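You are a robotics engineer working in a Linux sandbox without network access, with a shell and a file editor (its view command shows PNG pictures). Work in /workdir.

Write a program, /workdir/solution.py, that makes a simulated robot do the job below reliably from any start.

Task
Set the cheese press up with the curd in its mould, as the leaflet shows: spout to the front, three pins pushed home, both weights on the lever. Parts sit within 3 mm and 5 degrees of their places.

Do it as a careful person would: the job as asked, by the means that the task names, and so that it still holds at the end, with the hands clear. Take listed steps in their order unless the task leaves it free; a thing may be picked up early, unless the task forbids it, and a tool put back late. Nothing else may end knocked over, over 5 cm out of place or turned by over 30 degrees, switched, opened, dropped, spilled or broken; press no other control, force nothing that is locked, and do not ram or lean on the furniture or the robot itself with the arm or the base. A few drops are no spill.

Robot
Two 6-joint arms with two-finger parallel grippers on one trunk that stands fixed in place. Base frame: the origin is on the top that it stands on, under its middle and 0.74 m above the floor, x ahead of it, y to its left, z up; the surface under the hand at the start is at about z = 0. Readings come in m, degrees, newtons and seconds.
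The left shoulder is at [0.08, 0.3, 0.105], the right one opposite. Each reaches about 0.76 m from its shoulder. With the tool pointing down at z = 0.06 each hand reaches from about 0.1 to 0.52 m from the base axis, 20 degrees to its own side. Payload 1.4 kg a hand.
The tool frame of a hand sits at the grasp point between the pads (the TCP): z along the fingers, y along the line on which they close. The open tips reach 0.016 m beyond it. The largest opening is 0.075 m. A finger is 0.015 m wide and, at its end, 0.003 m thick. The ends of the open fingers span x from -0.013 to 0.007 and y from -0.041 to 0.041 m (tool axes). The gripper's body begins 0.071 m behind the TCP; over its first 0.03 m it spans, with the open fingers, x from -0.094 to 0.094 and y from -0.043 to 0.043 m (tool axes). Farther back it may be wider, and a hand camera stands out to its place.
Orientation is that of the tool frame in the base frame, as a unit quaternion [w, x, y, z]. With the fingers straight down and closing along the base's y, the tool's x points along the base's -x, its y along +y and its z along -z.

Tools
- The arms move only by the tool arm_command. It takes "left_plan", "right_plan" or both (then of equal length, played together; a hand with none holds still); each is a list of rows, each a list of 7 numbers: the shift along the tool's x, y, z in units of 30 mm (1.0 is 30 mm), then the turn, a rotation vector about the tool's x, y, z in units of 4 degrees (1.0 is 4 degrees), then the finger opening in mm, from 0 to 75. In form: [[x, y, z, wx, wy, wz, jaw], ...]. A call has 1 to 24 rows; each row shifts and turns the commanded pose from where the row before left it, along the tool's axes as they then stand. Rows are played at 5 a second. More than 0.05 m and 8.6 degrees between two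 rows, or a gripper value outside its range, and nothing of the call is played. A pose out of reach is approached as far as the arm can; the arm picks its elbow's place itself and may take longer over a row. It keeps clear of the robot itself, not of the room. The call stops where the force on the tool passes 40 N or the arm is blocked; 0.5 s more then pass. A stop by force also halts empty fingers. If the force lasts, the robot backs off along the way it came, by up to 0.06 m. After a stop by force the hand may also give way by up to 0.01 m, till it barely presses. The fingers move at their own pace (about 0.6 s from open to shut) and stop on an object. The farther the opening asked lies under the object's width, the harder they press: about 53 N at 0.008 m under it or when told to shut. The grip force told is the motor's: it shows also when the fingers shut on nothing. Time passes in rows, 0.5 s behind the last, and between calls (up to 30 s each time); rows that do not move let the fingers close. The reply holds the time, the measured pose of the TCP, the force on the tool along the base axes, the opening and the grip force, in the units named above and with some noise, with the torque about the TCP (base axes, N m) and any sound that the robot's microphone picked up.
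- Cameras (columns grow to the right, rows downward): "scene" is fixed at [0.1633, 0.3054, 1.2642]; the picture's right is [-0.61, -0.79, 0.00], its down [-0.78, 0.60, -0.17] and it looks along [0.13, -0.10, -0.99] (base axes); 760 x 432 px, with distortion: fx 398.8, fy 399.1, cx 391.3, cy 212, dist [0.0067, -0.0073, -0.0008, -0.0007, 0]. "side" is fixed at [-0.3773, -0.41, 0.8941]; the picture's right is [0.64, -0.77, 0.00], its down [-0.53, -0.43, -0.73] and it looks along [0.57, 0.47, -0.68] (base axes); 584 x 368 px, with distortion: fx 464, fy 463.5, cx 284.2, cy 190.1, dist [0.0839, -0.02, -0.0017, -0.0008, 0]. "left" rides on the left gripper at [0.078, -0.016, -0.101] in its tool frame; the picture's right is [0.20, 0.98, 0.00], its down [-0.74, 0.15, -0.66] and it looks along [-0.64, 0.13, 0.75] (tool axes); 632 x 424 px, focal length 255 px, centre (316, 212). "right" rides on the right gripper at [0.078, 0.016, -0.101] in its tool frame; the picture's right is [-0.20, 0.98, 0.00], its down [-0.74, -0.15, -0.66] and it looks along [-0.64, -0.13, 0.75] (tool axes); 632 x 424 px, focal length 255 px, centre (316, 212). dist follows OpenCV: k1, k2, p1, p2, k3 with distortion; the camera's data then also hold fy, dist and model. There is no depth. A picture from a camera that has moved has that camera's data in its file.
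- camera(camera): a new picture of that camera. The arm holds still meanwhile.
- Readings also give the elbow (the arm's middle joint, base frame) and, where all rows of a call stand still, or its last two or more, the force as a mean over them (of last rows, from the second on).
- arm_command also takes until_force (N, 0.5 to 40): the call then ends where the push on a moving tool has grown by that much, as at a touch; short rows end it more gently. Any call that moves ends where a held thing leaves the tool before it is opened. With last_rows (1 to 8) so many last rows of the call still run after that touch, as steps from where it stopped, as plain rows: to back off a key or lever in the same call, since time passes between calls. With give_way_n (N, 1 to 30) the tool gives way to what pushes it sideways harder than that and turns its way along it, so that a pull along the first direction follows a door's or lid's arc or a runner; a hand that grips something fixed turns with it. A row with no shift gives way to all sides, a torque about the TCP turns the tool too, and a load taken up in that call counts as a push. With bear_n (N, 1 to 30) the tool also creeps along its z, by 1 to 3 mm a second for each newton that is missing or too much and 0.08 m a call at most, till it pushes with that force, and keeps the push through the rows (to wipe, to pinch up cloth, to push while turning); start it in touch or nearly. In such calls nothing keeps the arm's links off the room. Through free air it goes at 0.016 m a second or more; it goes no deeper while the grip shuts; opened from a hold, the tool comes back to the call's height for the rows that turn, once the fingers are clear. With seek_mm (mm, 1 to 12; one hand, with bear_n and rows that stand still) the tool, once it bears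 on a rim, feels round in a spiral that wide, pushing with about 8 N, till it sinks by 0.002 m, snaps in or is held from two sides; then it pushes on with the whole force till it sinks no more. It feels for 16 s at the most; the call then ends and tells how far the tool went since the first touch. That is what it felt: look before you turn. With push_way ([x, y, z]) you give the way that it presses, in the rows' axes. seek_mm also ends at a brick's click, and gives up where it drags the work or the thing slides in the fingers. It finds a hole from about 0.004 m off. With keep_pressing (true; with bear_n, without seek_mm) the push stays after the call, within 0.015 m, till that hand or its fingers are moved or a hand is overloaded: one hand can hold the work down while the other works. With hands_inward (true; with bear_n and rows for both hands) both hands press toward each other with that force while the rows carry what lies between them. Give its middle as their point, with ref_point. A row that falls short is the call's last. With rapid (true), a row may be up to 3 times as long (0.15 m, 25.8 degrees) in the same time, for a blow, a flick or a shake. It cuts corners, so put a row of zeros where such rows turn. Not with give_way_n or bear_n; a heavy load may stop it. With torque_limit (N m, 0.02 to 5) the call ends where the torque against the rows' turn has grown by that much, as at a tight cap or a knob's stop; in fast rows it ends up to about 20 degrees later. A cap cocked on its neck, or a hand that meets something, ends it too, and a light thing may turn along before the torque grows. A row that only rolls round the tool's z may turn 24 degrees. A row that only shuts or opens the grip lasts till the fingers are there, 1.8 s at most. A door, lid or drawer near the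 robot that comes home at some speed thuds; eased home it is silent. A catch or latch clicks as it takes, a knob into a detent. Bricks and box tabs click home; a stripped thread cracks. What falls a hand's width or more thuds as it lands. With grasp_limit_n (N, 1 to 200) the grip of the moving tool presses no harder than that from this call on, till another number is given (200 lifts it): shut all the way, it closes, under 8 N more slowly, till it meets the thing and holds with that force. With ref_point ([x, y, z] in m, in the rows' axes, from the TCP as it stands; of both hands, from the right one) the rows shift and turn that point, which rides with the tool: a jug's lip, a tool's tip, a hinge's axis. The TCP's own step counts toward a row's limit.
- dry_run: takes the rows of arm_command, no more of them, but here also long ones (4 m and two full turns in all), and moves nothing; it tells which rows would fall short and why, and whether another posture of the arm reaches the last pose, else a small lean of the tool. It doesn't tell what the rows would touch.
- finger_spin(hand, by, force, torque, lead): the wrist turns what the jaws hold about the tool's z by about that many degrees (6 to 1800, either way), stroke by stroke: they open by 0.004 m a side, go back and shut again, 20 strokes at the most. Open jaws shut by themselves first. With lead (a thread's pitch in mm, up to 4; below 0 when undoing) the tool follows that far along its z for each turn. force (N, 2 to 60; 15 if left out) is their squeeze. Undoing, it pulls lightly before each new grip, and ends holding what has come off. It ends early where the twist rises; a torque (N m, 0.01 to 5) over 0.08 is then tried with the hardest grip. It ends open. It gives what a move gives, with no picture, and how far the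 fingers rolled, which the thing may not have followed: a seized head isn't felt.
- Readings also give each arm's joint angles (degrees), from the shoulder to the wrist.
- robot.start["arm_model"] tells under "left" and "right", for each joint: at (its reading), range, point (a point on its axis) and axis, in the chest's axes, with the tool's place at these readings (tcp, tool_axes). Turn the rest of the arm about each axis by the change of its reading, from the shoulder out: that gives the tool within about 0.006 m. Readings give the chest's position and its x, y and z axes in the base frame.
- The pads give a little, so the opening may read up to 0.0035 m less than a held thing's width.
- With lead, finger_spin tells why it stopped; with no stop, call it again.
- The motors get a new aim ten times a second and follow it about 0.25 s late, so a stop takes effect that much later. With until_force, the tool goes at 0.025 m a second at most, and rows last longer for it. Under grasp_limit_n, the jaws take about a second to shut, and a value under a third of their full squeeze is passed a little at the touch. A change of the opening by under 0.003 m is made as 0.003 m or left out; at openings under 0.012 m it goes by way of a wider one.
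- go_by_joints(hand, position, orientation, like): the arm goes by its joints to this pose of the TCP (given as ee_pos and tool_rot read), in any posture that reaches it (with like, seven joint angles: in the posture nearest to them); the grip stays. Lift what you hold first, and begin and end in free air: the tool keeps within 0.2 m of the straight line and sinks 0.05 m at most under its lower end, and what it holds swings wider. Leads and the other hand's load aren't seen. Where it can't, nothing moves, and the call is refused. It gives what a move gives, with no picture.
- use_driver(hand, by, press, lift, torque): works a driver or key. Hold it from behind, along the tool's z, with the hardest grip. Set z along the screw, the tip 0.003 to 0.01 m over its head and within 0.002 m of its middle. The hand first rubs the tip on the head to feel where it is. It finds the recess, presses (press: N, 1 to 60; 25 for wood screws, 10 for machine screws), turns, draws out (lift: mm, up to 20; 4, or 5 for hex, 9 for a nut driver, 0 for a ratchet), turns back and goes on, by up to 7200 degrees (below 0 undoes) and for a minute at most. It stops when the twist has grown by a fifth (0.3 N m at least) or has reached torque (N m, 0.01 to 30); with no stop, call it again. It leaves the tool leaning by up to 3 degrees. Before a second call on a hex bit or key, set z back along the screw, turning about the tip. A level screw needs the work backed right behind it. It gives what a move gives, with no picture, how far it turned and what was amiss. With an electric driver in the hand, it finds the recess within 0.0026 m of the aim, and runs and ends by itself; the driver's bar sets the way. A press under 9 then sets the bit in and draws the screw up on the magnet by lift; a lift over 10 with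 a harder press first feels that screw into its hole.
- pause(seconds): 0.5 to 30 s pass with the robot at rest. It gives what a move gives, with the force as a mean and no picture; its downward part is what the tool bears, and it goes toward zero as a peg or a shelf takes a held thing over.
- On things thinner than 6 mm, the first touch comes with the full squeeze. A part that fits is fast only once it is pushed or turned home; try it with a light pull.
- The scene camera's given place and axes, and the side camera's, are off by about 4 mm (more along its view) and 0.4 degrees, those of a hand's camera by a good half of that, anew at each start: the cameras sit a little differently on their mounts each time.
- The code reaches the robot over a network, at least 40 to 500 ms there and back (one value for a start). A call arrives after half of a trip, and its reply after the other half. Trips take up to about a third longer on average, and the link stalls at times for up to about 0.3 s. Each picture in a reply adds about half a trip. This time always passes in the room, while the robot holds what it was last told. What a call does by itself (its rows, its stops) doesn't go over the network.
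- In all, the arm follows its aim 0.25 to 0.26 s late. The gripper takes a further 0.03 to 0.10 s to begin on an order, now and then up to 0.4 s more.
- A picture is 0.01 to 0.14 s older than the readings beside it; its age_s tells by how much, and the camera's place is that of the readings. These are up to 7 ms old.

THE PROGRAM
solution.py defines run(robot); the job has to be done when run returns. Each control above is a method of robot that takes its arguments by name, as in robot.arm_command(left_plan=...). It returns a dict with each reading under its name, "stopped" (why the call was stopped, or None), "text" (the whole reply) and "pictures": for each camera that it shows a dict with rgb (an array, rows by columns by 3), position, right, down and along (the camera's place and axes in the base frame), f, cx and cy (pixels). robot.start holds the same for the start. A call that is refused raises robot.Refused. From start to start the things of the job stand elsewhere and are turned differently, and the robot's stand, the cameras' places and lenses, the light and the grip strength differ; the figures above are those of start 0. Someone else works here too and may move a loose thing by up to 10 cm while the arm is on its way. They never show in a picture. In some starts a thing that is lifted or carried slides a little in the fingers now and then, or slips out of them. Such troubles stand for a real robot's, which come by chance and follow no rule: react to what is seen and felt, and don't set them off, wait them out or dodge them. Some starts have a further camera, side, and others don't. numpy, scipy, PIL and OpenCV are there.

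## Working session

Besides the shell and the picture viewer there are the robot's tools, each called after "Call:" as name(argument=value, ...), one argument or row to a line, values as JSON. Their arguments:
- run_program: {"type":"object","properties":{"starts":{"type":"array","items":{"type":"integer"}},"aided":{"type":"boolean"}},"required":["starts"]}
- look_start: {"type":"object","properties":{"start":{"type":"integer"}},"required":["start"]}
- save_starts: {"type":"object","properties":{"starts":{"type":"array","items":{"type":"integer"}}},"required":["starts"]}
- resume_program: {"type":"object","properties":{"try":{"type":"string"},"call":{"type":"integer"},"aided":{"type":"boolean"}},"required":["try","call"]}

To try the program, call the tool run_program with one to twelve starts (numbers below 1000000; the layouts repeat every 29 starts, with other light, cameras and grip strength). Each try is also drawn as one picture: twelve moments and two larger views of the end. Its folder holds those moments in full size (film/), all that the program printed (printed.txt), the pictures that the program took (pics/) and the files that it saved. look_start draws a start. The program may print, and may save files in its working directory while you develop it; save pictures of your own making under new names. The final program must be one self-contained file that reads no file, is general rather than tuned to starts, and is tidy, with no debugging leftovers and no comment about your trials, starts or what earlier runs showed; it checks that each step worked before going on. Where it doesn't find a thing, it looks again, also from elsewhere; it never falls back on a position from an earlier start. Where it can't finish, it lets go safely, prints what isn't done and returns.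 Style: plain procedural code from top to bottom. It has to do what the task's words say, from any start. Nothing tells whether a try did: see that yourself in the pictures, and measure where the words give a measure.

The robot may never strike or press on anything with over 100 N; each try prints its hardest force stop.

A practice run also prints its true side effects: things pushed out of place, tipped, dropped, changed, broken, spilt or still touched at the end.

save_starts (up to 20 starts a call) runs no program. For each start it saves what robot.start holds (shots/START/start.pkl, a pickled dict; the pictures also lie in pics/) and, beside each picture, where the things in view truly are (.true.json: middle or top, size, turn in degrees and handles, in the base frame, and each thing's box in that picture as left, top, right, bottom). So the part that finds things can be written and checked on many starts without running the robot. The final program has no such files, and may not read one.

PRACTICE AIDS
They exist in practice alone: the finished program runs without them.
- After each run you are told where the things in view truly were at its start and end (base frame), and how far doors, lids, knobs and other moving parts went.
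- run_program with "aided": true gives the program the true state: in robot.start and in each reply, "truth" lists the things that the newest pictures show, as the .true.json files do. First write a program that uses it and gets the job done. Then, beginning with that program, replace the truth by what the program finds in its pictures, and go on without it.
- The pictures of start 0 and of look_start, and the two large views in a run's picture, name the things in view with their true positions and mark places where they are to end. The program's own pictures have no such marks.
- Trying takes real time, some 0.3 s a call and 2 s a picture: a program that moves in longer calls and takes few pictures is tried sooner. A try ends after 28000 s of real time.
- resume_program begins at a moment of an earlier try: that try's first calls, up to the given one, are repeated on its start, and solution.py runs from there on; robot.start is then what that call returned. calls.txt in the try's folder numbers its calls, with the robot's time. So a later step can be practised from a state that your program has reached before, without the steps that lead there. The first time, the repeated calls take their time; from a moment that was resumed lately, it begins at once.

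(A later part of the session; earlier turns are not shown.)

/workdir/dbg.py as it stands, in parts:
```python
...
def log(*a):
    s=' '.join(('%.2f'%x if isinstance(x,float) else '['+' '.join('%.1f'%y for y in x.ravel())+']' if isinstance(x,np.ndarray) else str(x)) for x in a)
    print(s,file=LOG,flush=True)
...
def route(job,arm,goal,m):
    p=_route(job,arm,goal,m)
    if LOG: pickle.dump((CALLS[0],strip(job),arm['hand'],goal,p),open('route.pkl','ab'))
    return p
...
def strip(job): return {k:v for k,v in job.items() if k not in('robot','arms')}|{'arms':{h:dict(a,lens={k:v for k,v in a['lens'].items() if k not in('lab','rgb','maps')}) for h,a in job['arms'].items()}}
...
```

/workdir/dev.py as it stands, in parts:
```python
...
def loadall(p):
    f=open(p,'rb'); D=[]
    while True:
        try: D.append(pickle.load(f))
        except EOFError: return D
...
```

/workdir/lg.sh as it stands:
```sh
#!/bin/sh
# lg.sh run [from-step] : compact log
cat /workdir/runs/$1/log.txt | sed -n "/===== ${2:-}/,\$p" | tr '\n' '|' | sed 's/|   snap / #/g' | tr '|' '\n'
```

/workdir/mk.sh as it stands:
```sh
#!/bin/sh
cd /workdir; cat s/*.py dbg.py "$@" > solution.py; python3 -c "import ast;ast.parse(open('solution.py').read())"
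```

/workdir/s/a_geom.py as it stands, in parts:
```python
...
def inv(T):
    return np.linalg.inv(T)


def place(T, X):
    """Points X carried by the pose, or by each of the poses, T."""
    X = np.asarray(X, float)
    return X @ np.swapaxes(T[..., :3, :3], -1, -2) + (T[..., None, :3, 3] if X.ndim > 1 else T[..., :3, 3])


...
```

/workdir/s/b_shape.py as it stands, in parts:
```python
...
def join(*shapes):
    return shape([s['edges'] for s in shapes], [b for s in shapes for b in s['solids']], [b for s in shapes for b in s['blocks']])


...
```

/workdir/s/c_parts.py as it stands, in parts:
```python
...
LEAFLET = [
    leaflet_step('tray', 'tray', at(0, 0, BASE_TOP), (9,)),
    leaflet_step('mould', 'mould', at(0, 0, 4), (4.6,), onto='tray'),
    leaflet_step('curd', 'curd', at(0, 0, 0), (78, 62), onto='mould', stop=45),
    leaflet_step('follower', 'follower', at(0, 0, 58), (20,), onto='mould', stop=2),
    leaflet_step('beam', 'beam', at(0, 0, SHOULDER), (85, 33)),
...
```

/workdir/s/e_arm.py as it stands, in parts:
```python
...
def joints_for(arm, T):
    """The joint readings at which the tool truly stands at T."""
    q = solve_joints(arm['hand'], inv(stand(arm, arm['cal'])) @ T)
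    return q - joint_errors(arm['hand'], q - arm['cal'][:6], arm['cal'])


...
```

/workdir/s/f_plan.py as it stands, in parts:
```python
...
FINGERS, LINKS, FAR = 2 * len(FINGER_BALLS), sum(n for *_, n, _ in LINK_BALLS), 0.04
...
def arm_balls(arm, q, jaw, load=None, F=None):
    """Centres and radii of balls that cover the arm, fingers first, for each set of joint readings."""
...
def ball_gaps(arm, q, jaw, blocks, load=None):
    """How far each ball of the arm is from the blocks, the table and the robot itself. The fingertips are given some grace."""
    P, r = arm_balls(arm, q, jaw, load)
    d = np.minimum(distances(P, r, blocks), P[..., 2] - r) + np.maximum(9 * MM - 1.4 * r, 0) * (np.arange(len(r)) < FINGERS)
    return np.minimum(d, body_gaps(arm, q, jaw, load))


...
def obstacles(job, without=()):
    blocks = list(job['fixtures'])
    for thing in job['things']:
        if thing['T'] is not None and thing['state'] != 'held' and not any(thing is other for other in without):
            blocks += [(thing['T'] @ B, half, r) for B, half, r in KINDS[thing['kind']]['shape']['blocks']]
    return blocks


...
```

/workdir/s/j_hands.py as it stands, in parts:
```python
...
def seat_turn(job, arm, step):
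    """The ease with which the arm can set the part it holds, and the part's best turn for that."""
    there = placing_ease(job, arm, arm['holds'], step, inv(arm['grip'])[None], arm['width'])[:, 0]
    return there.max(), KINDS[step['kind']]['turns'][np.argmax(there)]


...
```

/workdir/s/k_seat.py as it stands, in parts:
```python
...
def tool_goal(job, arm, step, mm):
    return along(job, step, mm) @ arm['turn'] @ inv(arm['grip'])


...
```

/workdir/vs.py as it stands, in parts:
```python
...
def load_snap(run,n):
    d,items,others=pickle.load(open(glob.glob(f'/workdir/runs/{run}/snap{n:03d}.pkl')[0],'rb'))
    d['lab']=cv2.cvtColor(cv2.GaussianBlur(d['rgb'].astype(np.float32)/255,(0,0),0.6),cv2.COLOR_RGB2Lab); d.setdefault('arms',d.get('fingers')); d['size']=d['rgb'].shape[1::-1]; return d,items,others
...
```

Call:
run_program(
  starts=[4,5,9,13,15,19,21,22,23,25],
  aided=true,
)

```text
start 4: the program ran to its end; ended at 1459 s after 914 calls; force stops 0; side effects: none; picture: runs/036_start4/film.png
truly, at the start (base frame, m): steel whey tray middle [0.281, 0.471, 0.009], turned 29.0 degrees; white cheese mould middle [0.238, 0.292, 0.039], turned -112.0 degrees; fresh curd middle [0.37, 0.287, 0.035], turned -94.0 degrees; green follower middle [0.152, 0.001, 0.017], turned -153.0 degrees; oak cross beam middle [0.522, 0.07, 0.012], turned -96.0 degrees; red press pin middle [0.306, -0.109, 0.008], turned -90.0 degrees; red press pin middle [0.329, -0.164, 0.008], turned -101.0 degrees; red press pin middle [0.364, -0.244, 0.008], turned -98.0 degrees; beech plunger middle [0.224, -0.15, 0.037], turned 77.0 degrees; ash lever middle [0.5, -0.225, 0.028], turned -62.0 degrees; iron press weight middle [0.213, -0.326, 0.009],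 turned -125.0 degrees; iron press weight middle [0.301, -0.332, 0.009], turned -115.0 degrees; curd stand middle [0.37, 0.287, 0.003], turned -94.0 degrees; cheese press leaflet middle [0.622, 0.463, 0.133], turned -105.0 degrees; plunger stand middle [0.233, 0.085, 0.013], turned -90.0 degrees
truly, at the end (base frame, m): steel whey tray middle [0.344, 0.07, 0.031], turned -91.0 degrees; white cheese mould middle [0.358, 0.07, 0.065], turned -162.0 degrees; fresh curd middle [0.358, 0.071, 0.055], turned -126.0 degrees; green follower middle [0.36, 0.071, 0.101], turned -122.0 degrees; oak cross beam middle [0.359, 0.07, 0.152], turned -90.0 degrees; red press pin middle [0.355, 0.17, 0.206], turned -89.0 degrees; red press pin middle [0.346, 0.17, 0.152], turned -89.0 degrees; red press pin middle [0.346, -0.03, 0.152], turned -90.0 degrees; beech plunger middle [0.359, 0.069, 0.154], turned 106.0 degrees; ash lever middle [0.357, 0.055, 0.218], turned -90.0 degrees; iron press weight middle [0.356, -0.065, 0.229], turned 6.0 degrees; iron press weight middle [0.356, -0.065, 0.212], turned -86.0 degrees; separator disc middle [0.163, -0.926, 0.013], turned -90.0 degrees
tray, try 1: the tray is not where it was seen
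curd, try 1: the curd is not in the fingers as it was taken
left pin, try 1: the left pin is not in its seat
first weight, try 1: the weight has slipped out of the fingers
second weight, try 1: the weight is not where it was seen
The cheese press is set up.

start 5: the program ran to its end; ended at 1282 s after 734 calls; force stops 0; side effects: none; picture: runs/036_start5/film.png
truly, at the start (base frame, m): steel whey tray middle [0.309, 0.577, 0.009], turned -72.0 degrees; white cheese mould middle [0.232, 0.233, 0.039], turned -102.0 degrees; fresh curd middle [0.412, 0.355, 0.035], turned -118.0 degrees; green follower middle [0.135, 0.22, 0.017], turned 89.0 degrees; oak cross beam middle [0.126, -0.085, 0.012], turned 98.0 degrees; red press pin middle [0.344, -0.078, 0.008], turned -93.0 degrees; red press pin middle [0.244, -0.111, 0.008], turned -106.0 degrees; red press pin middle [0.27, -0.178, 0.008], turned -80.0 degrees; beech plunger middle [0.5, 0.225, 0.037], turned 12.0 degrees; ash lever middle [0.449, -0.133, 0.028], turned -92.0 degrees; iron press weight middle [0.275, -0.242, 0.009], turned -113.0 degrees; iron press weight middle [0.382, -0.255, 0.009], turned -67.0 degrees; curd stand middle [0.412, 0.355, 0.003], turned -118.0 degrees; plunger stand middle [0.233, 0.135, 0.013], turned -90.0 degrees; cheese press leaflet middle [0.65, 0.524, 0.133], turned -94.0 degrees
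truly, at the end (base frame, m): steel whey tray middle [0.345, 0.121, 0.031], turned -88.0 degrees; white cheese mould middle [0.359, 0.121, 0.065], turned -116.0 degrees; fresh curd middle [0.36, 0.122, 0.055], turned -154.0 degrees; green follower middle [0.358, 0.121, 0.101], turned 8.0 degrees; oak cross beam middle [0.359, 0.12, 0.152], turned 90.0 degrees; red press pin middle [0.346, 0.22, 0.152], turned -89.0 degrees; red press pin middle [0.356, 0.22, 0.205], turned -90.0 degrees; red press pin middle [0.346, 0.02, 0.152], turned -89.0 degrees; beech plunger middle [0.359, 0.12, 0.154], turned 20.0 degrees; ash lever middle [0.358, 0.105, 0.218], turned -90.0 degrees; iron press weight middle [0.358, -0.016, 0.229], turned -51.0 degrees; iron press weight middle [0.357, -0.016, 0.212], turned -24.0 degrees; separator disc middle [0.163, -0.876, 0.013], turned -90.0 degrees; separator disc middle [0.255, -0.876, 0.013], turned -90.0 degrees
The cheese press is set up.

start 9: the program ran to its end; ended at 1393 s after 715 calls; force stops 0; side effects: none; picture: runs/036_start9/film.png
truly, at the start (base frame, m): steel whey tray middle [0.188, 0.464, 0.009], turned -134.0 degrees; white cheese mould middle [0.207, 0.304, 0.039], turned -178.0 degrees; fresh curd middle [0.415, 0.344, 0.035], turned 176.0 degrees; green follower middle [0.249, 0.001, 0.017], turned 66.0 degrees; oak cross beam middle [0.155, 0.07, 0.012], turned 95.0 degrees; red press pin middle [0.245, -0.101, 0.008], turned 62.0 degrees; red press pin middle [0.336, -0.117, 0.008], turned -58.0 degrees; red press pin middle [0.369, -0.175, 0.008], turned -99.0 degrees; beech plunger middle [0.443, 0.176, 0.037], turned -168.0 degrees; ash lever middle [0.535, -0.177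, 0.028], turned -85.0 degrees; iron press weight middle [0.263, -0.293, 0.009], turned -110.0 degrees; iron press weight middle [0.359, -0.249, 0.009], turned 42.0 degrees; curd stand middle [0.401, 0.377, 0.003], turned -80.0 degrees; plunger stand middle [0.233, 0.135, 0.013], turned -90.0 degrees; cheese press leaflet middle [0.635, 0.541, 0.133], turned -92.0 degrees
truly, at the end (base frame, m): steel whey tray middle [0.346, 0.12, 0.031], turned -90.0 degrees; white cheese mould middle [0.359, 0.121, 0.065], turned 119.0 degrees; fresh curd middle [0.36, 0.122, 0.055], turned 137.0 degrees; green follower middle [0.358, 0.121, 0.101], turned 88.0 degrees; oak cross beam middle [0.358, 0.12, 0.152], turned 90.0 degrees; red press pin middle [0.346, 0.02, 0.152], turned -90.0 degrees; red press pin middle [0.355, 0.22, 0.206], turned -90.0 degrees; red press pin middle [0.345, 0.22, 0.152], turned -90.0 degrees; beech plunger middle [0.358, 0.12, 0.154], turned -101.0 degrees; ash lever middle [0.358, 0.105, 0.218], turned -90.0 degrees; iron press weight middle [0.358, -0.016, 0.212], turned -43.0 degrees; iron press weight middle [0.358, -0.016, 0.229], turned 83.0 degrees; separator disc middle [0.163, -0.876, 0.013], turned -90.0 degrees
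The cheese press is set up.

start 13: the program ran to its end; ended at 1256 s after 820 calls; force stops 0; side effects: none; picture: runs/036_start13/film.png
truly, at the start (base frame, m): steel whey tray middle [0.362, 0.52, 0.009], turned -114.0 degrees; white cheese mould middle [0.206, 0.291, 0.039], turned -76.0 degrees; fresh curd middle [0.37, 0.378, 0.035], turned -100.0 degrees; green follower middle [0.117, 0.156, 0.017], turned -177.0 degrees; oak cross beam middle [0.182, -0.058, 0.012], turned -61.0 degrees; red press pin middle [0.342, -0.073, 0.008], turned -75.0 degrees; red press pin middle [0.352, -0.12, 0.008], turned -85.0 degrees; red press pin middle [0.314, -0.217, 0.008], turned -96.0 degrees; beech plunger middle [0.464, 0.12, 0.037], turned -133.0 degrees; ash lever middle [0.47, -0.116, 0.028], turned -101.0 degrees; iron press weight middle [0.264, -0.311, 0.009], turned -78.0 degrees; iron press weight middle [0.378, -0.298, 0.009], turned -67.0 degrees; curd stand middle [0.37, 0.378, 0.003], turned -100.0 degrees; cheese press leaflet middle [0.622, 0.419, 0.133], turned -79.0 degrees; plunger stand middle [0.233, 0.135, 0.013], turned -90.0 degrees
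truly, at the end (base frame, m): steel whey tray middle [0.345, 0.119, 0.031], turned -88.0 degrees; white cheese mould middle [0.357, 0.119, 0.065], turned -131.0 degrees; fresh curd middle [0.357, 0.12, 0.055], turned -154.0 degrees; green follower middle [0.356, 0.119, 0.101], turned 136.0 degrees; oak cross beam middle [0.359, 0.12, 0.152], turned -90.0 degrees; red press pin middle [0.356, 0.22, 0.206], turned -90.0 degrees; red press pin middle [0.346, 0.22, 0.152], turned -90.0 degrees; red press pin middle [0.346, 0.02, 0.152], turned -89.0 degrees; beech plunger middle [0.359, 0.12, 0.154], turned -74.0 degrees; ash lever middle [0.359, 0.105, 0.218], turned -90.0 degrees; iron press weight middle [0.359, -0.016, 0.212], turned 4.0 degrees; iron press weight middle [0.359, -0.017, 0.229], turned -14.0 degrees; separator disc middle [0.163, -0.876, 0.013], turned -90.0 degrees
The cheese press is set up.

start 15: the program ran to its end; ended at 1135 s after 714 calls; force stops 0; side effects: none; picture: runs/036_start15/film.png
truly, at the start (base frame, m): steel whey tray middle [0.158, 0.465, 0.009], turned 70.0 degrees; white cheese mould middle [0.239, 0.29, 0.039], turned -111.0 degrees; fresh curd middle [0.389, 0.338, 0.035], turned -152.0 degrees; green follower middle [0.488, 0.072, 0.017], turned 53.0 degrees; oak cross beam middle [0.207, -0.07, 0.012], turned -115.0 degrees; red press pin middle [0.349, -0.08, 0.008], turned -90.0 degrees; red press pin middle [0.343, -0.129, 0.008], turned -86.0 degrees; red press pin middle [0.339, -0.17, 0.008], turned -92.0 degrees; beech plunger middle [0.091, 0.181, 0.037], turned 101.0 degrees; ash lever middle [0.475, -0.123, 0.028], turned -116.0 degrees; iron press weight middle [0.169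, -0.271, 0.009], turned -118.0 degrees; iron press weight middle [0.354, -0.289, 0.009], turned -76.0 degrees; curd stand middle [0.391, 0.361, 0.003], turned -107.0 degrees; plunger stand middle [0.233, 0.135, 0.013], turned -90.0 degrees; cheese press leaflet middle [0.631, 0.448, 0.133], turned -91.0 degrees
truly, at the end (base frame, m): steel whey tray middle [0.344, 0.12, 0.031], turned -90.0 degrees; white cheese mould middle [0.357, 0.119, 0.065], turned -162.0 degrees; fresh curd middle [0.356, 0.118, 0.055], turned 149.0 degrees; green follower middle [0.357, 0.12, 0.101], turned 91.0 degrees; oak cross beam middle [0.358, 0.12, 0.152], turned -90.0 degrees; red press pin middle [0.346, 0.22, 0.152], turned -90.0 degrees; red press pin middle [0.355, 0.22, 0.206], turned -90.0 degrees; red press pin middle [0.346, 0.02, 0.152], turned -90.0 degrees; beech plunger middle [0.358, 0.12, 0.154], turned 65.0 degrees; ash lever middle [0.358, 0.106, 0.218], turned -90.0 degrees; iron press weight middle [0.359, -0.015, 0.229], turned -50.0 degrees; iron press weight middle [0.358, -0.015, 0.212], turned -24.0 degrees; separator disc middle [0.163, -0.876, 0.013], turned -90.0 degrees; separator disc middle [0.255, -0.876, 0.013], turned -90.0 degrees
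follower, try 1: the follower is no longer where it was seen
The cheese press is set up.

start 19: the program ran to its end; ended at 1426 s after 833 calls; force stops 0; side effects: none; picture: runs/036_start19/film.png
truly, at the start (base frame, m): steel whey tray middle [0.327, 0.491, 0.009], turned -6.0 degrees; white cheese mould middle [0.228, 0.266, 0.039], turned -112.0 degrees; fresh curd middle [0.369, 0.275, 0.035], turned -82.0 degrees; green follower middle [0.115, 0.007, 0.017], turned -148.0 degrees; oak cross beam middle [0.256, -0.148, 0.012], turned -91.0 degrees; red press pin middle [0.353, -0.134, 0.008], turned -67.0 degrees; red press pin middle [0.353, -0.182, 0.008], turned -90.0 degrees; red press pin middle [0.389, -0.262, 0.008], turned -64.0 degrees; beech plunger middle [0.233, 0.056, 0.037], turned 178.0 degrees; ash lever middle [0.5, -0.262, 0.028], turned -100.0 degrees; iron press weight middle [0.262, -0.336, 0.009], turned -85.0 degrees; iron press weight middle [0.335, -0.353, 0.009], turned 173.0 degrees; curd stand middle [0.369, 0.275, 0.003], turned -82.0 degrees; cheese press leaflet middle [0.609, 0.444, 0.133], turned -83.0 degrees; plunger stand middle [0.233, 0.101, 0.013], turned -94.0 degrees
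truly, at the end (base frame, m): steel whey tray middle [0.345, 0.07, 0.031], turned -90.0 degrees; white cheese mould middle [0.357, 0.071, 0.065], turned -144.0 degrees; green follower middle [0.356, 0.072, 0.101], turned -96.0 degrees; oak cross beam middle [0.359, 0.07, 0.152], turned -90.0 degrees; red press pin middle [0.356, 0.17, 0.206], turned -89.0 degrees; red press pin middle [0.346, -0.03, 0.152], turned -90.0 degrees; red press pin middle [0.346, 0.17, 0.152], turned -89.0 degrees; beech plunger middle [0.359, 0.069, 0.154], turned -108.0 degrees; ash lever middle [0.358, 0.055, 0.218], turned -90.0 degrees; iron press weight middle [0.359, -0.067, 0.229], turned -21.0 degrees; iron press weight middle [0.359, -0.065, 0.212], turned -136.0 degrees; separator disc middle [0.163, -0.926, 0.013], turned -90.0 degrees
The cheese press is set up.

start 21: the program ran to its end; ended at 1655 s after 845 calls; force stops 0; side effects: none; picture: runs/036_start21/film.png
truly, at the start (base frame, m): steel whey tray middle [0.325, 0.318, 0.009], turned 115.0 degrees; white cheese mould middle [0.279, 0.159, 0.039], turned -72.0 degrees; fresh curd middle [0.403, 0.153, 0.035], turned -84.0 degrees; green follower middle [0.101, 0.1, 0.017], turned 165.0 degrees; oak cross beam middle [0.165, -0.275, 0.012], turned -97.0 degrees; red press pin middle [0.384, -0.247, 0.008], turned -92.0 degrees; red press pin middle [0.293, -0.328, 0.008], turned -98.0 degrees; red press pin middle [0.406, -0.357, 0.008], turned -73.0 degrees; beech plunger middle [0.45, -0.024, 0.037], turned -104.0 degrees; ash lever middle [0.562, -0.382, 0.028], turned -65.0 degrees; iron press weight middle [0.232, -0.48, 0.009], turned -66.0 degrees; iron press weight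 middle [0.34, -0.481, 0.009], turned 134.0 degrees; curd stand middle [0.403, 0.153, 0.003], turned -84.0 degrees; cheese press leaflet middle [0.61, 0.326, 0.133], turned -93.0 degrees; plunger stand middle [0.233, -0.065, 0.013], turned -90.0 degrees
truly, at the end (base frame, m): steel whey tray middle [0.345, -0.08, 0.031], turned -92.0 degrees; white cheese mould middle [0.358, -0.081, 0.065], turned -104.0 degrees; green follower middle [0.357, -0.082, 0.101], turned 98.0 degrees; oak cross beam middle [0.358, -0.08, 0.152], turned -90.0 degrees; red press pin middle [0.355, 0.02, 0.206], turned -90.0 degrees; red press pin middle [0.345, -0.18, 0.152], turned -89.0 degrees; red press pin middle [0.345, 0.02, 0.152], turned -91.0 degrees; beech plunger middle [0.358, -0.081, 0.154], turned -164.0 degrees; ash lever middle [0.358, -0.095, 0.218], turned -90.0 degrees; iron press weight middle [0.359, -0.216, 0.212], turned 10.0 degrees; iron press weight middle [0.359, -0.216, 0.229], turned 177.0 degrees
tray, try 1: the tray is not in its seat
tray, try 2: the tray is not in its seat
first weight, try 1: the weight has slipped out of the fingers
The cheese press is set up.

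start 22: the program ran to its end; ended at 1575 s after 810 calls; force stops 0; side effects: none; picture: runs/036_start22/film.png
truly, at the start (base frame, m): steel whey tray middle [0.274, 0.625, 0.009], turned -18.0 degrees; white cheese mould middle [0.222, 0.454, 0.039], turned -63.0 degrees; fresh curd middle [0.427, 0.412, 0.035], turned -102.0 degrees; green follower middle [0.499, 0.218, 0.017], turned 49.0 degrees; oak cross beam middle [0.146, 0.123, 0.012], turned -99.0 degrees; red press pin middle [0.306, 0.029, 0.008], turned -84.0 degrees; red press pin middle [0.312, -0.032, 0.008], turned -104.0 degrees; red press pin middle [0.415, -0.014, 0.008], turned -121.0 degrees; beech plunger middle [0.319, 0.409, 0.037], turned 152.0 degrees; ash lever middle [0.542, -0.01, 0.028], turned -65.0 degrees; iron press weight middle [0.249, -0.157, 0.009], turned -112.0 degrees; iron press weight middle [0.365, -0.19, 0.009], turned -97.0 degrees; curd stand middle [0.427, 0.412, 0.003], turned -102.0 degrees; plunger stand middle [0.233, 0.235, 0.013], turned -90.0 degrees; cheese press leaflet middle [0.635, 0.556, 0.133], turned -91.0 degrees
truly, at the end (base frame, m): steel whey tray middle [0.346, 0.22, 0.031], turned -89.0 degrees; white cheese mould middle [0.359, 0.22, 0.065], turned -117.0 degrees; fresh curd middle [0.36, 0.22, 0.055], turned -136.0 degrees; green follower middle [0.358, 0.221, 0.101], turned 89.0 degrees; oak cross beam middle [0.358, 0.22, 0.152], turned -90.0 degrees; red press pin middle [0.356, 0.32, 0.206], turned -90.0 degrees; red press pin middle [0.346, 0.12, 0.152], turned -90.0 degrees; beech plunger middle [0.359, 0.221, 0.154], turned -170.0 degrees; ash lever middle [0.358, 0.205, 0.218], turned -90.0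 degrees; iron press weight middle [0.36, 0.084, 0.212], turned -85.0 degrees; iron press weight middle [0.359, 0.084, 0.229], turned -74.0 degrees; separator disc middle [0.163, -0.776, 0.013], turned -90.0 degrees; separator disc middle [0.163, -0.869, 0.013], turned -90.0 degrees; separator disc middle [0.255, -0.776, 0.013], turned -90.0 degrees; separator disc middle [0.255, -0.869, 0.013], turned -90.0 degrees
The mould has come out of its seat.
lever pin, try 1: the left arm was stopped: stopped in row 5 (left hand): the held thing left the tool; the commanded pose is now the measured one
The cheese press is set up.

start 23: the program ran to its end; ended at 1462 s after 896 calls; force stops 15, the hardest at 46 N; side effects: none; picture: runs/036_start23/film.png
truly, at the start (base frame, m): steel whey tray middle [0.218, 0.673, 0.009], turned 141.0 degrees; white cheese mould middle [0.216, 0.375, 0.039], turned -94.0 degrees; fresh curd middle [0.362, 0.487, 0.035], turned -107.0 degrees; green follower middle [0.081, 0.153, 0.017], turned -178.0 degrees; oak cross beam middle [0.254, -0.013, 0.012], turned -95.0 degrees; red press pin middle [0.353, 0.048, 0.008], turned -92.0 degrees; red press pin middle [0.397, -0.028, 0.008], turned -60.0 degrees; red press pin middle [0.348, -0.1, 0.008], turned -86.0 degrees; beech plunger middle [0.453, 0.227, 0.037], turned 133.0 degrees; ash lever middle [0.515, -0.035, 0.028], turned -112.0 degrees; iron press weight middle [0.17, -0.104, 0.009], turned 117.0 degrees; iron press weight middle [0.345, -0.219, 0.009], turned -117.0 degrees; plunger stand middle [0.233, 0.235, 0.013], turned -90.0 degrees; curd stand middle [0.362, 0.487, 0.003], turned -107.0 degrees; cheese press leaflet middle [0.615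, 0.519, 0.133], turned -74.0 degrees
truly, at the end (base frame, m): steel whey tray middle [0.344, 0.22, 0.031], turned -89.0 degrees; white cheese mould middle [0.358, 0.22, 0.065], turned -159.0 degrees; fresh curd middle [0.358, 0.219, 0.055], turned -154.0 degrees; green follower middle [0.358, 0.22, 0.101], turned -92.0 degrees; oak cross beam middle [0.359, 0.22, 0.152], turned -90.0 degrees; red press pin middle [0.354, 0.32, 0.206], turned -90.0 degrees; red press pin middle [0.346, 0.12, 0.152], turned -90.0 degrees; red press pin middle [0.345, 0.32, 0.152], turned -90.0 degrees; beech plunger middle [0.359, 0.22, 0.154], turned -149.0 degrees; ash lever middle [0.358, 0.205, 0.218], turned -90.0 degrees; iron press weight middle [0.357, 0.084, 0.212], turned 169.0 degrees; iron press weight middle [0.358, 0.084, 0.229], turned -100.0 degrees; separator disc middle [0.163, -0.776, 0.013], turned -90.0 degrees; separator disc middle [0.255, -0.776, 0.013], turned -90.0 degrees; separator disc middle [0.163, -0.869, 0.013], turned -90.0 degrees; separator disc middle [0.255, -0.869, 0.013], turned -90.0 degrees
tray, try 1: the tray does not go in
tray, try 2: the tray does not go in
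lever pin, try 1: the lever pin is not in its seat
The cheese press is set up.

start 25: the program ran to its end; ended at 1560 s after 799 calls; force stops 0; side effects: none; picture: runs/036_start25/film.png
truly, at the start (base frame, m): steel whey tray middle [0.206, 0.422, 0.009], turned -7.0 degrees; white cheese mould middle [0.204, 0.243, 0.039], turned -123.0 degrees; fresh curd middle [0.357, 0.252, 0.035], turned -144.0 degrees; green follower middle [0.149, 0.046, 0.017], turned -109.0 degrees; oak cross beam middle [0.25, -0.179, 0.012], turned -86.0 degrees; red press pin middle [0.367, -0.166, 0.008], turned -113.0 degrees; red press pin middle [0.367, -0.213, 0.008], turned -89.0 degrees; red press pin middle [0.342, -0.293, 0.008], turned -9.0 degrees; beech plunger middle [0.154, -0.083, 0.037], turned -82.0 degrees; ash lever middle [0.497, -0.235, 0.028], turned -82.0 degrees; iron press weight middle [0.176, -0.236, 0.009], turned -87.0 degrees; iron press weight middle [0.386, -0.384, 0.009], turned -79.0 degrees; curd stand middle [0.356, 0.276, 0.003], turned -76.0 degrees; cheese press leaflet middle [0.538, 0.306, 0.133], turned -86.0 degrees; plunger stand middle [0.233, 0.035, 0.013], turned -90.0 degrees
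truly, at the end (base frame, m): steel whey tray middle [0.345, 0.019, 0.031], turned -90.0 degrees; white cheese mould middle [0.358, 0.018, 0.065], turned -149.0 degrees; fresh curd middle [0.358, 0.018, 0.055], turned 179.0 degrees; green follower middle [0.358, 0.019, 0.101], turned -140.0 degrees; oak cross beam middle [0.358, 0.02, 0.152], turned -90.0 degrees; red press pin middle [0.355, 0.12, 0.205], turned -90.0 degrees; red press pin middle [0.346, -0.08, 0.152], turned -90.0 degrees; red press pin middle [0.346, 0.12, 0.152], turned -91.0 degrees; beech plunger middle [0.358, 0.02, 0.154], turned -47.0 degrees; ash lever middle [0.358, 0.005, 0.218], turned -90.0 degrees; iron press weight middle [0.357, -0.117, 0.229], turned -57.0 degrees; iron press weight middle [0.358, -0.116, 0.212], turned -28.0 degrees
The cheese press is set up.
```

```bash
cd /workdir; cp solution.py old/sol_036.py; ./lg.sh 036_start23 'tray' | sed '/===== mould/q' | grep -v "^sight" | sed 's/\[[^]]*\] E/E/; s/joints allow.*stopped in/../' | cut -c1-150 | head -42
```

```text
===== tray
call 41
grip tray left 0.57 False 20.00 [51.0 -20.5 23.9]
travel left 28.00 2 22 0
found 0.93 282 E[9.8 -2.1 -1.9 y-1.4] #1
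near 0.79 507 E[9.4 -2.1 -1.9 y-1.3]
shut 1.70 57.80 [0.0 1.4 -0.1 -0.1 0.2 -0.0]
in hand 0.88 290 1.70 E[9.6 -1.8 -0.7 y-0.7] #2
travel left 28.00 13 119 7
in hand 0.86 285 1.70 E[5.4 -3.2 0.1 y-0.9] #3
view from right 120 0.48
travel right 28.00 8 94 0
in hand 0.84 499 1.70 E[5.3 -3.3 -0.4 y-0.8] #4 #5
in hand 0.85 506 1.70 E[4.7 -3.1 -0.8 y-0.6] #6 #7
line up 14.14 0.38 0.38
feed 4.14 8.67 3.49 [-0.3 -2.3 0.9 -1.7 -0.2 0.3] [5.7 16.0 26.5] None
in hand 0.88 519 1.70 E[5.4 -3.5 -0.7 y-1.1] #8 #9
entered 12.20 2.92
in hand 0.87 520 1.70 E[5.3 -3.1 -1.0 y-0.4] #10 #11
line up 14.79 1.10 1.10
ODD call 79 left 31.09 5.53 [14.8 20.6 93.6 68.7 70.4 -111.6] left .. row 3 (left hand): the force on the tool passed its limit at 43 N (the readings 
feed 4.79 18.00 6.24 [5.2 -0.1 2.7 -1.5 -1.6 0.6] [1.2 8.4 11.7] stopped in row 3 (left hand): the force on the tool passed its limit at 43 N (the rea
in hand 0.90 538 1.70 E[4.7 -3.3 -0.8 y-0.5] #12 #13
entered 14.07 0.31
in hand 0.86 513 1.70 E[5.2 -3.8 -0.1 y-0.5] #14 #15
line up 14.80 0.86 0.86
feed 4.80 7.61 4.44 [0.9 -2.4 1.1 -1.8 -0.3 0.7] [6.8 18.6 33.4] None
in hand 0.86 513 1.70 E[5.1 -3.1 -1.0 y-0.5] #16 #17
entered 11.74 3.96
ODD call 93 left 17.36 4.72 [14.6 20.7 93.9 68.5 69.6 -111.7] left .. row 3 (left hand): the force on the tool passed its limit at 41 N (the readings 
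ODD call 96 left 18.33 4.99 [14.7 20.9 93.5 69.1 69.7 -111.8] left .. row 3 (left hand): the force on the tool passed its limit at 42 N (the readings 
in hand 0.63 374 1.70 E[7.8 -5.2 5.7 y5.8] #18 #19
line up 19.61 9.87 9.87
ODD call 100 left 24.05 6.48 [15.0 21.4 92.5 69.2 70.7 -115.4] left .. row 3 (left hand): the force on the tool passed its limit at 43 N (the readings
ODD call 102 left 27.07 7.29 [15.1 21.2 92.6 68.9 70.8 -115.4] left .. row 4 (left hand): the force on the tool passed its limit at 44 N (the readings
in hand 0.85 491 1.70 E[4.4 -3.9 -0.7 y-1.2] #20 #21
line up 12.70 11.33 11.33
in hand 0.86 517 1.70 E[4.5 -3.6 -1.0 y-1.1] #22 #23
line up 15.07 1.88 1.88
in hand 0.86 506 1.70 E[5.5 -3.5 -0.7 y-0.8] #24 #25
line up 13.99 1.34 1.34
ODD call 117 left 22.69 4.34 [14.7 19.8 94.8 67.3 69.9 -111.0] left .. row 3 (left hand): the force on the tool passed its limit at 46 N (the readings
```

View /workdir/runs/036_start22/film.png

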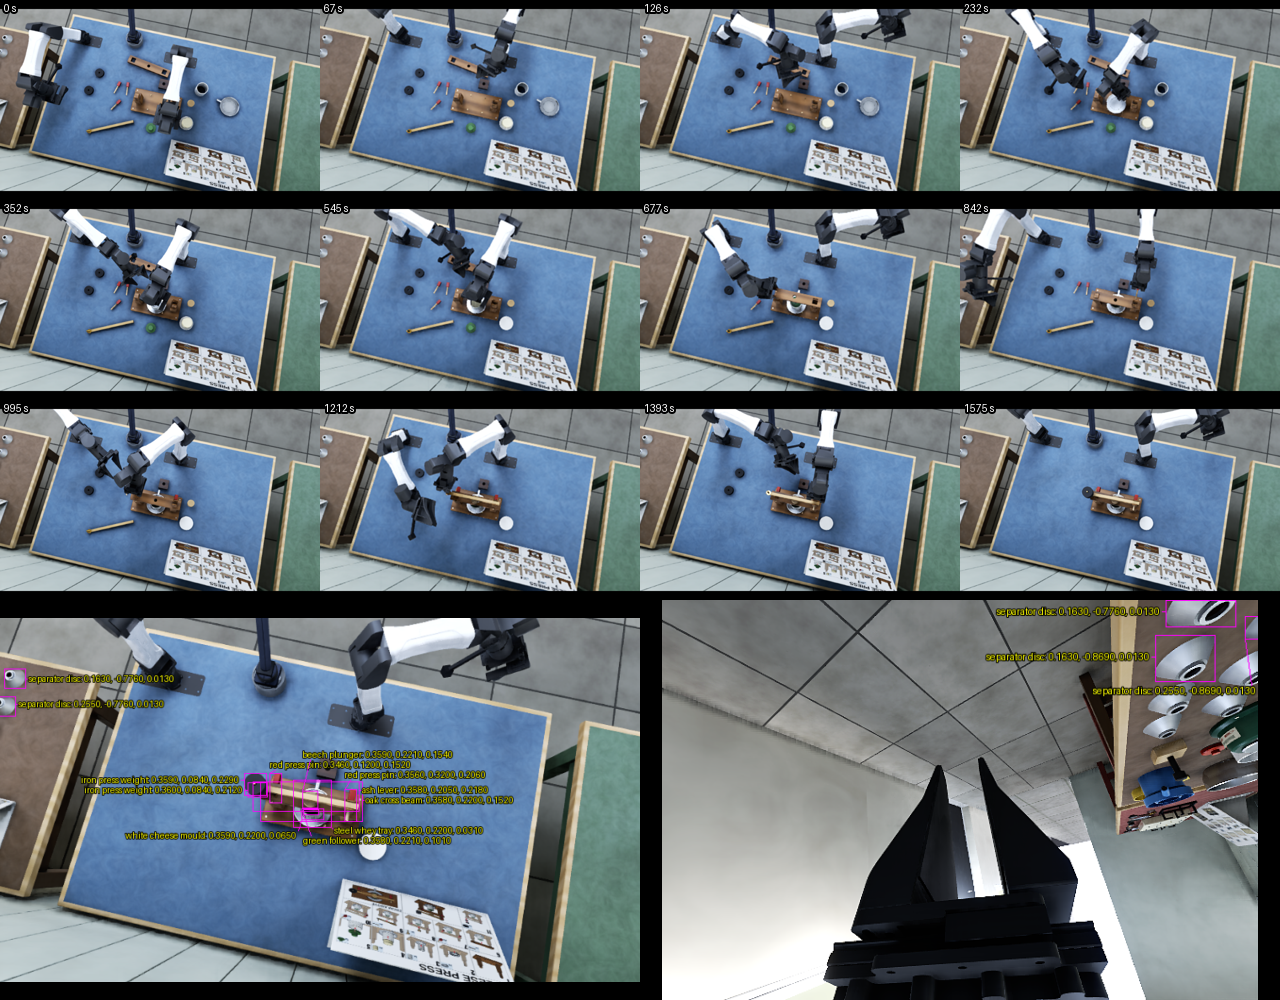

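```bash
cd /workdir && export OMP_NUM_THREADS=1 && cat > /tmp/t.py <<'E'
exec(open('vs.py').read().split("if __name__")[0])
R=loadall('runs/036_start23/route.pkl'); job=[r for r in R if r[0]<75][-1][1]; arm=job['arms']['left']
K=loadall('runs/036_start23/k.pkl')
for k in K:
    if k[2]=='left' and 66<k[0]<80:
        q=k[5]; g=ball_gaps(arm,q[None],1.7,obstacles(job))[0]; i=np.argsort(g)[:3]; print(k[0],q.round(1),np.round(k[6]),np.round(k[7],1),i,(g[i]*1e3).round(),len(g),FINGERS)
P,r=arm_balls(arm,q,1.7); print(place(inv(job['press']['T']),P[i])*1e3,r[i])
ims=[]
for n in (17,16):
    v,items,others=load_snap('036_start23',n); im=v['rgb'][...,::-1].copy(); im=(255*(im/255.)**0.6).astype(np.uint8); ims.append(cv2.resize(im[::-1,::-1],None,fx=1.25,fy=1.25))
cv2.imwrite('v/a.png',np.hstack(ims))
E
python3 /tmp/t.py
```

```text
69 [  14.7   20.6   94.8   67.7   69.5 -111.8] [ 6. 16. 26.] [-2.8  1.1 -0.1] [33 67 70] [-1. 12. 12.] 105 68
72 [  14.8   20.6   94.4   68.2   69.7 -112. ] [ 5. 16. 21.] [-2.6  1.1 -0. ] [33 67 70] [-0. 11. 12.] 105 68
73 [  15.2   21.3   93.8   68.9   71.  -111.7] [ 6. 18. 27.] [-3.2  1.2 -0.1] [33 67 70] [-1. 11. 11.] 105 68
74 [  15.2   20.7   94.8   67.7   71.  -111.2] [ 7. 18. 28.] [-3.1  1.3 -0. ] [33 70 67] [-1. 11. 11.] 105 68
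75 [  15.1   21.5   93.8   69.    71.1 -111.7] [ 7. 14. 27.] [-2.9  1.2 -0. ] [33 70 67] [-1. 11. 12.] 105 68
76 [  15.4   21.4   93.8   69.    71.5 -111.4] [ 6. 20. 29.] [-3.3  1.2 -0.1] [33 70 67] [-2. 10. 11.] 105 68
79 [  14.8   20.6   93.6   68.7   70.4 -111.6] [ 1.  8. 12.] [-1.5  0.5 -0.1] [33 67 70] [ 2. 12. 13.] 105 68
[[ 30.79 -74.44 145.2 ]
 [  7.32 -59.75 144.17]
 [ 28.76 -70.94 164.63]] [0.01 0.01 0.01]
```

```bash
cd /workdir && export OMP_NUM_THREADS=1 && cat > /tmp/t.py <<'E'
exec(open('vs.py').read().split("if __name__")[0])
R=loadall('runs/036_start23/route.pkl'); job=[r for r in R if r[0]<75][-1][1]; arm=job['arms']['left']; step=LEAFLET[0]
for jaw in (1.7,18):
  for d in (0,5,10,16,25):
    q=joints_for(arm,tool_goal(job,arm,step,d)); g=ball_gaps(arm,q[None],jaw,obstacles(job))[0]; i=np.argsort(g)[:2]; P,r=arm_balls(arm,q,jaw); print(jaw,d,q.round(),i,(g[i]*1e3).round(),(place(inv(job['press']['T']),P[i[0]])*1e3).round())
print(seat_turn(job,arm,step)[0])
E
python3 /tmp/t.py
```

```text
1.7 0 [  15.   21.   96.   67.   71. -112.] [33 70] [-0.  6.] [ 30. -75. 132.]
1.7 5 [  15.   21.   95.   68.   71. -112.] [33 70] [-0.  9.] [ 30. -75. 137.]
1.7 10 [  15.   21.   94.   69.   71. -112.] [33 67] [-0. 12.] [ 30. -75. 142.]
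1.7 16 [  15.   21.   93.   70.   71. -112.] [33 70] [ 2. 12.] [ 30. -75. 148.]
1.7 25 [  15.   20.   91.   72.   71. -112.] [33 70] [ 9. 12.] [ 30. -75. 157.]
18 0 [  15.   21.   96.   67.   71. -112.] [33 70] [4. 6.] [ 37. -79. 132.]
18 5 [  15.   21.   95.   68.   71. -112.] [33 70] [4. 9.] [ 37. -79. 137.]
18 10 [  15.   21.   94.   69.   71. -112.] [33 70] [ 4. 12.] [ 37. -79. 142.]
18 16 [  15.   21.   93.   70.   71. -112.] [33 70] [ 6. 12.] [ 37. -79. 148.]
18 25 [  15.   20.   91.   72.   71. -112.] [33 70] [11. 12.] [ 37. -79. 157.]
0.15107613411803808
```

View /workdir/v/a.png

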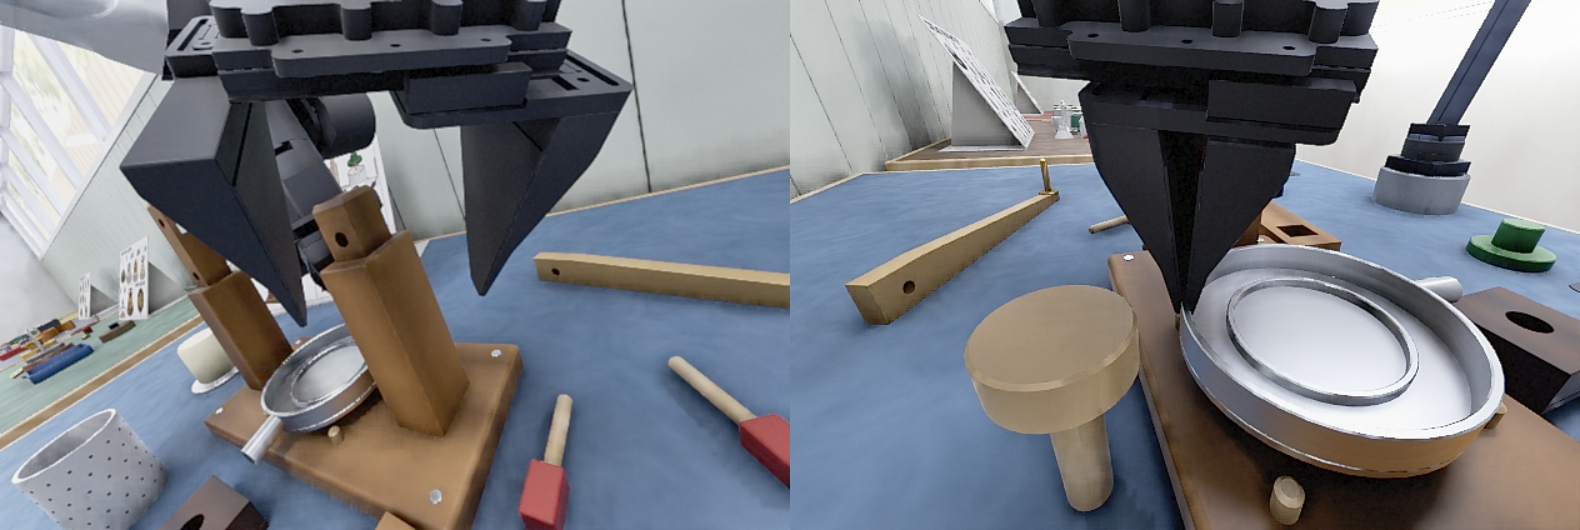

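```bash
cd /workdir && grep -ho "stopped in row.\{0,110\}" runs/03[3-6]*/log.txt | sed 's/[0-9]\+/N/g; s/(left hand)\|(right hand)//' | cut -c1-80 | sort | uniq -c | sort -rn | head -5; python3 - <<'E'
import glob,re,numpy as np,collections
F=collections.defaultdict(list)
for f in glob.glob('runs/03[3-6]*/log.txt'):
    if 'start23' in f: continue
    for l in open(f):
        if l.startswith('====='): s=l.split()[-1]
        if l.startswith('feed'): F[s].append(np.linalg.norm([float(x) for x in re.findall(r'\[([^]]*)\]',l)[1].split()]))
print({k:np.percentile(v,[50,95,100]).round().tolist() for k,v in F.items()})
E
f(){ ./lg.sh $1 "$2" | sed "/===== $3/q" | grep -E "^(feed|entered|pushed|release|seated|SETB|grip|felt|line|withdr|onto)" | sed 's/\[[^]]*\] \[/[/' | cut -c1-120; }; f 036_start21 tray mould | head -24; echo; f 036_start23 'lever pin' first | tail -n +5 | head -30
```

```text
     21 stopped in row N : the force on the tool passed its limit at N N (the readings a
     14 stopped in row N : the force on the tool changed by as much as was asked; the co
     11 stopped in row N : the held thing left the tool; the commanded pose is now the m
{'tray': [2.0, 6.0, 11.0], 'mould': [7.0, 11.0, 13.0], 'curd': [2.0, 7.0, 13.0], 'follower': [1.0, 3.0, 5.0], 'beam': [3.0, 6.0, 10.0], 'pin': [3.0, 12.0, 35.0], 'plunger': [2.0, 4.0, 5.0], 'lever': [2.0, 7.0, 9.0], 'weight': [2.0, 4.0, 6.0]}
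grip tray left 0.61 True 30.00 [-4.9 -55.0 23.9]
withdraw 0 [-1.6 5.4 15.9 29.9]
grip tray left 0.64 False 40.00 [55.4 -3.4 23.3]
line up 10.51 1.55 1.55
line up 11.15 1.53 1.53
line up 10.37 14.90 14.90
line up 13.58 9.00 9.00
feed 3.58 3.86 9.25 [0.3 0.2 -0.5] None
feed 2 2.57 8.92 [0.6 -0.9 0.2] None
entered 2.57 8.17
feed -1.00 -0.10 9.22 [3.1 -2.0 3.0] None
feed -2.00 -0.19 8.96 [2.9 -2.7 1.0] None
feed -3.00 -0.99 8.97 [3.1 -1.1 5.3] None
release 0.22 8.76
withdraw 74 [-5.7 5.1 13.7 25.4]
seated tray [86.7 76.7 0.0] 1.07 6.89 E[1.6 -2.4 -0.4 y-0.0] #21 #22
seated tray [102.5] 1.04 6.92 E[1.4 -2.2 0.1 y0.0] #23
SETBACK the tray is not in its seat
grip tray right 0.91 False 20.00 [54.6 6.6 23.9]
line up 10.87 2.79 2.79
line up 11.62 4.48 4.48
line up 12.29 6.37 6.37
line up 11.42 9.17 9.17
feed 2 2.90 8.01 [-0.1 0.5 0.2] None

line up 52.81 1.53 1.34
feed 42.81 45.05 1.06 [-0.2 1.0 -2.1] None
feed 41.50 43.31 1.22 [0.4 -0.3 0.1] None
feed 39.69 40.89 0.91 [-1.3 0.1 -2.8] None
entered 41.24 0.38
feed 31.24 33.59 1.24 [-1.1 1.1 -1.0] None
feed 22.59 24.58 1.30 [-0.9 1.0 -0.9] None
feed 13.58 16.07 1.03 [-0.6 0.5 -0.2] None
feed 5.07 7.82 1.32 [-1.5 0.6 -2.2] None
feed -3 0.52 1.94 [-3.5 1.5 -1.2] None
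feed -6.52 0.44 2.26 [-4.5 0.3 0.6] None
feed -9.56 0.25 2.67 [-6.6 0.4 3.2] None
pushed 9 0.92 None
release 1.65 1.83
withdraw 2 [12.3 13.0 16.9 28.8]
seated lever pin [100.7] 2.70 2.00 E[5.1 -3.5 -0.0 y-0.8] #314 #315
seated lever pin [95.8] 2.99 0.40 E[4.7 -3.3 0.2 y-1.4] #316
SETBACK the lever pin is not in its seat
grip pin left 0.94 False 35.00 [-33.3 0.0 11.6]
feed -3 -0.05 2.46 [-4.5 -0.4 0.8] None
feed -5.95 -0.07 2.64 [-6.3 0.1 2.0] None
feed -8.88 -0.34 3.23 [-8.6 -0.3 6.0] None
feed -10.34 -0.23 3.75 [-8.3 -0.4 5.7] None
pushed 9 0.73 None
release 1.63 1.73
withdraw 2 [12.4 13.1 17.2 28.9]
seated lever pin [94.0] 2.12 1.65 E[5.8 -3.3 -0.3 y-0.4] #326 #327
```

```bash
cd /workdir && ls runs/036_start23/pics | grep -c true; python3 - <<'E'
import glob,re,numpy as np
# pin position when seated: estimate minus truth, relative to the beam's own E
for f in sorted(glob.glob('runs/036*/log.txt')):
    out=[]
    for l in open(f):
        if l.startswith('====='): s=l[6:].strip(); 
        if l.startswith('pushed'): out.append('p'+l.split()[1]+':'+l.split()[2])
        if l.startswith('release') and 'pin' in s: out.append('r'+l.split()[1])
        if l.startswith('seated') and 'pin' in s: out.append('S'+l.split(']')[1].split()[0]+' |')
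    print(f[9:16],' '.join(out))
E
./lg.sh 036_start21 tray | sed "/===== mould/q" | grep -E "^(in hand|found|near|line|SETB)" | sed -n 6,24p | cut -c1-100
```

```text
0
start13 p9:1.64 p16:2.02 r1.38 S1.21 | p9:0.79 r0.56 S0.93 | p9:1.11 r1.33 S1.90 |
start15 p9:1.16 r2.37 S1.52 | p9:0.70 r0.54 S0.52 | p9:0.64 r0.50 S1.50 |
start19 p9:0.33 r1.01 S1.48 | p9:-0.44 r-0.67 S0.85 | p9:1.31 p16:1.31 r1.53 S1.93 |
start21 p9:0.85 r1.47 S0.89 | p9:2.29 p16:2.56 p24:2.73 r2.31 S2.55 | S2.22 | p9:1.86 p16:1.70 r1.64 S1.60 |
start22 p9:1.05 r2.96 S2.86 | S1.32 | p9:0.90 r0.75 S1.28 | p9:0.75 r1.21 S1.58 |
start23 p9:0.49 r1.63 S1.66 | p9:0.29 r0.21 S0.78 | p9:0.92 r1.65 S2.70 | S2.99 | p9:0.73 r1.63 S2.12 |
start25 p9:0.22 r0.24 S1.37 | p9:1.70 p16:1.73 r1.46 S0.97 | p9:0.63 r0.78 S1.82 |
start4/ p9:4.04 p16:7.22 p24:8.39 p32:14.07 r10.48 S9.23 | S7.37 | p9:0.75 r0.38 S0.85 | p9:0.29 r-0.14 S0.69 | p9:1.58 p16:1.63 r1.37 S1.42 |
start5/ p9:0.87 r1.39 S0.93 | p9:0.90 r0.73 S0.81 | p9:0.73 r0.69 S1.47 |
start9/ p9:0.73 r0.88 S1.07 | p9:-0.29 r0.59 S0.60 | p9:1.48 p16:1.40 r2.28 S2.21 |
near 0.79 481 [0.1 0.2 -0.2 0.2 0.1 1.1] E[-0.5 -0.4 0.2 y1.2]
in hand 0.69 213 1.30 [1.5 0.5 -1.4 0.2 0.0 0.5] E[0.6 1.9 0.6 y3.7] #5
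in hand 0.60 178 1.30 [4.0 -2.8 -3.6 -6.2 0.6 -7.2] E[-1.7 -9.3 0.2 y12.9] #6
in hand 0.71 427 1.30 [-3.5 2.4 3.1 6.1 -1.2 7.0] E[1.4 -3.3 -0.2 y3.3] #7 #8
in hand 0.74 431 1.20 [0.7 0.4 -0.8 -0.2 0.0 -0.1] E[1.2 -2.9 -0.4 y4.5] #9 #10
line up 10.51 1.55 1.55
in hand 0.75 436 1.20 [0.3 0.0 -0.1 -0.1 0.0 -0.3] E[1.4 -3.0 -0.7 y4.3] #11 #12
line up 11.15 1.53 1.53
in hand 0.74 431 1.20 [-7.8 0.4 6.2 6.8 0.0 8.4] E[1.7 -0.5 -0.5 y-6.5] #13 #14
line up 10.37 14.90 14.90
in hand 0.73 351 1.20 [4.3 -0.8 -3.9 -4.3 -0.4 -4.6] E[1.5 -1.7 -0.1 y-0.2] #15 #16
line up 13.58 9.00 9.00
in hand 0.78 374 1.20 [0.2 -0.2 0.2 0.3 0.4 -0.1] E[1.1 -1.9 -0.2 y-0.2] #17 #18
in hand 0.77 370 1.20 [0.0 0.0 0.1 0.4 -0.1 -0.5] E[1.4 -2.3 0.4 y-0.1] #19 #20
SETBACK the tray is not in its seat
found 0.83 273 [-0.5 1.1 -0.4 0.1 0.7 0.6] E[1.1 -1.3 -0.2 y0.6] #24
near 0.78 518 [-0.1 0.1 -0.6 0.0 0.1 -0.6] E[1.0 -1.1 -0.7 y0.1]
in hand 0.79 266 1.20 [-0.9 -0.9 0.4 -1.2 0.3 -3.7] E[2.4 -2.9 -0.2 y1.0] #25
in hand 0.73 249 1.20 [-0.5 0.3 0.7 -0.3 -0.2 -0.3] E[0.1 -0.8 -1.7 y1.0] #26
```

```bash
cd /workdir && export OMP_NUM_THREADS=1 && python3 vs.py v/a.png 036_start21 520 3 5 6 8 13 14 14b
```

```text
(no output)
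```

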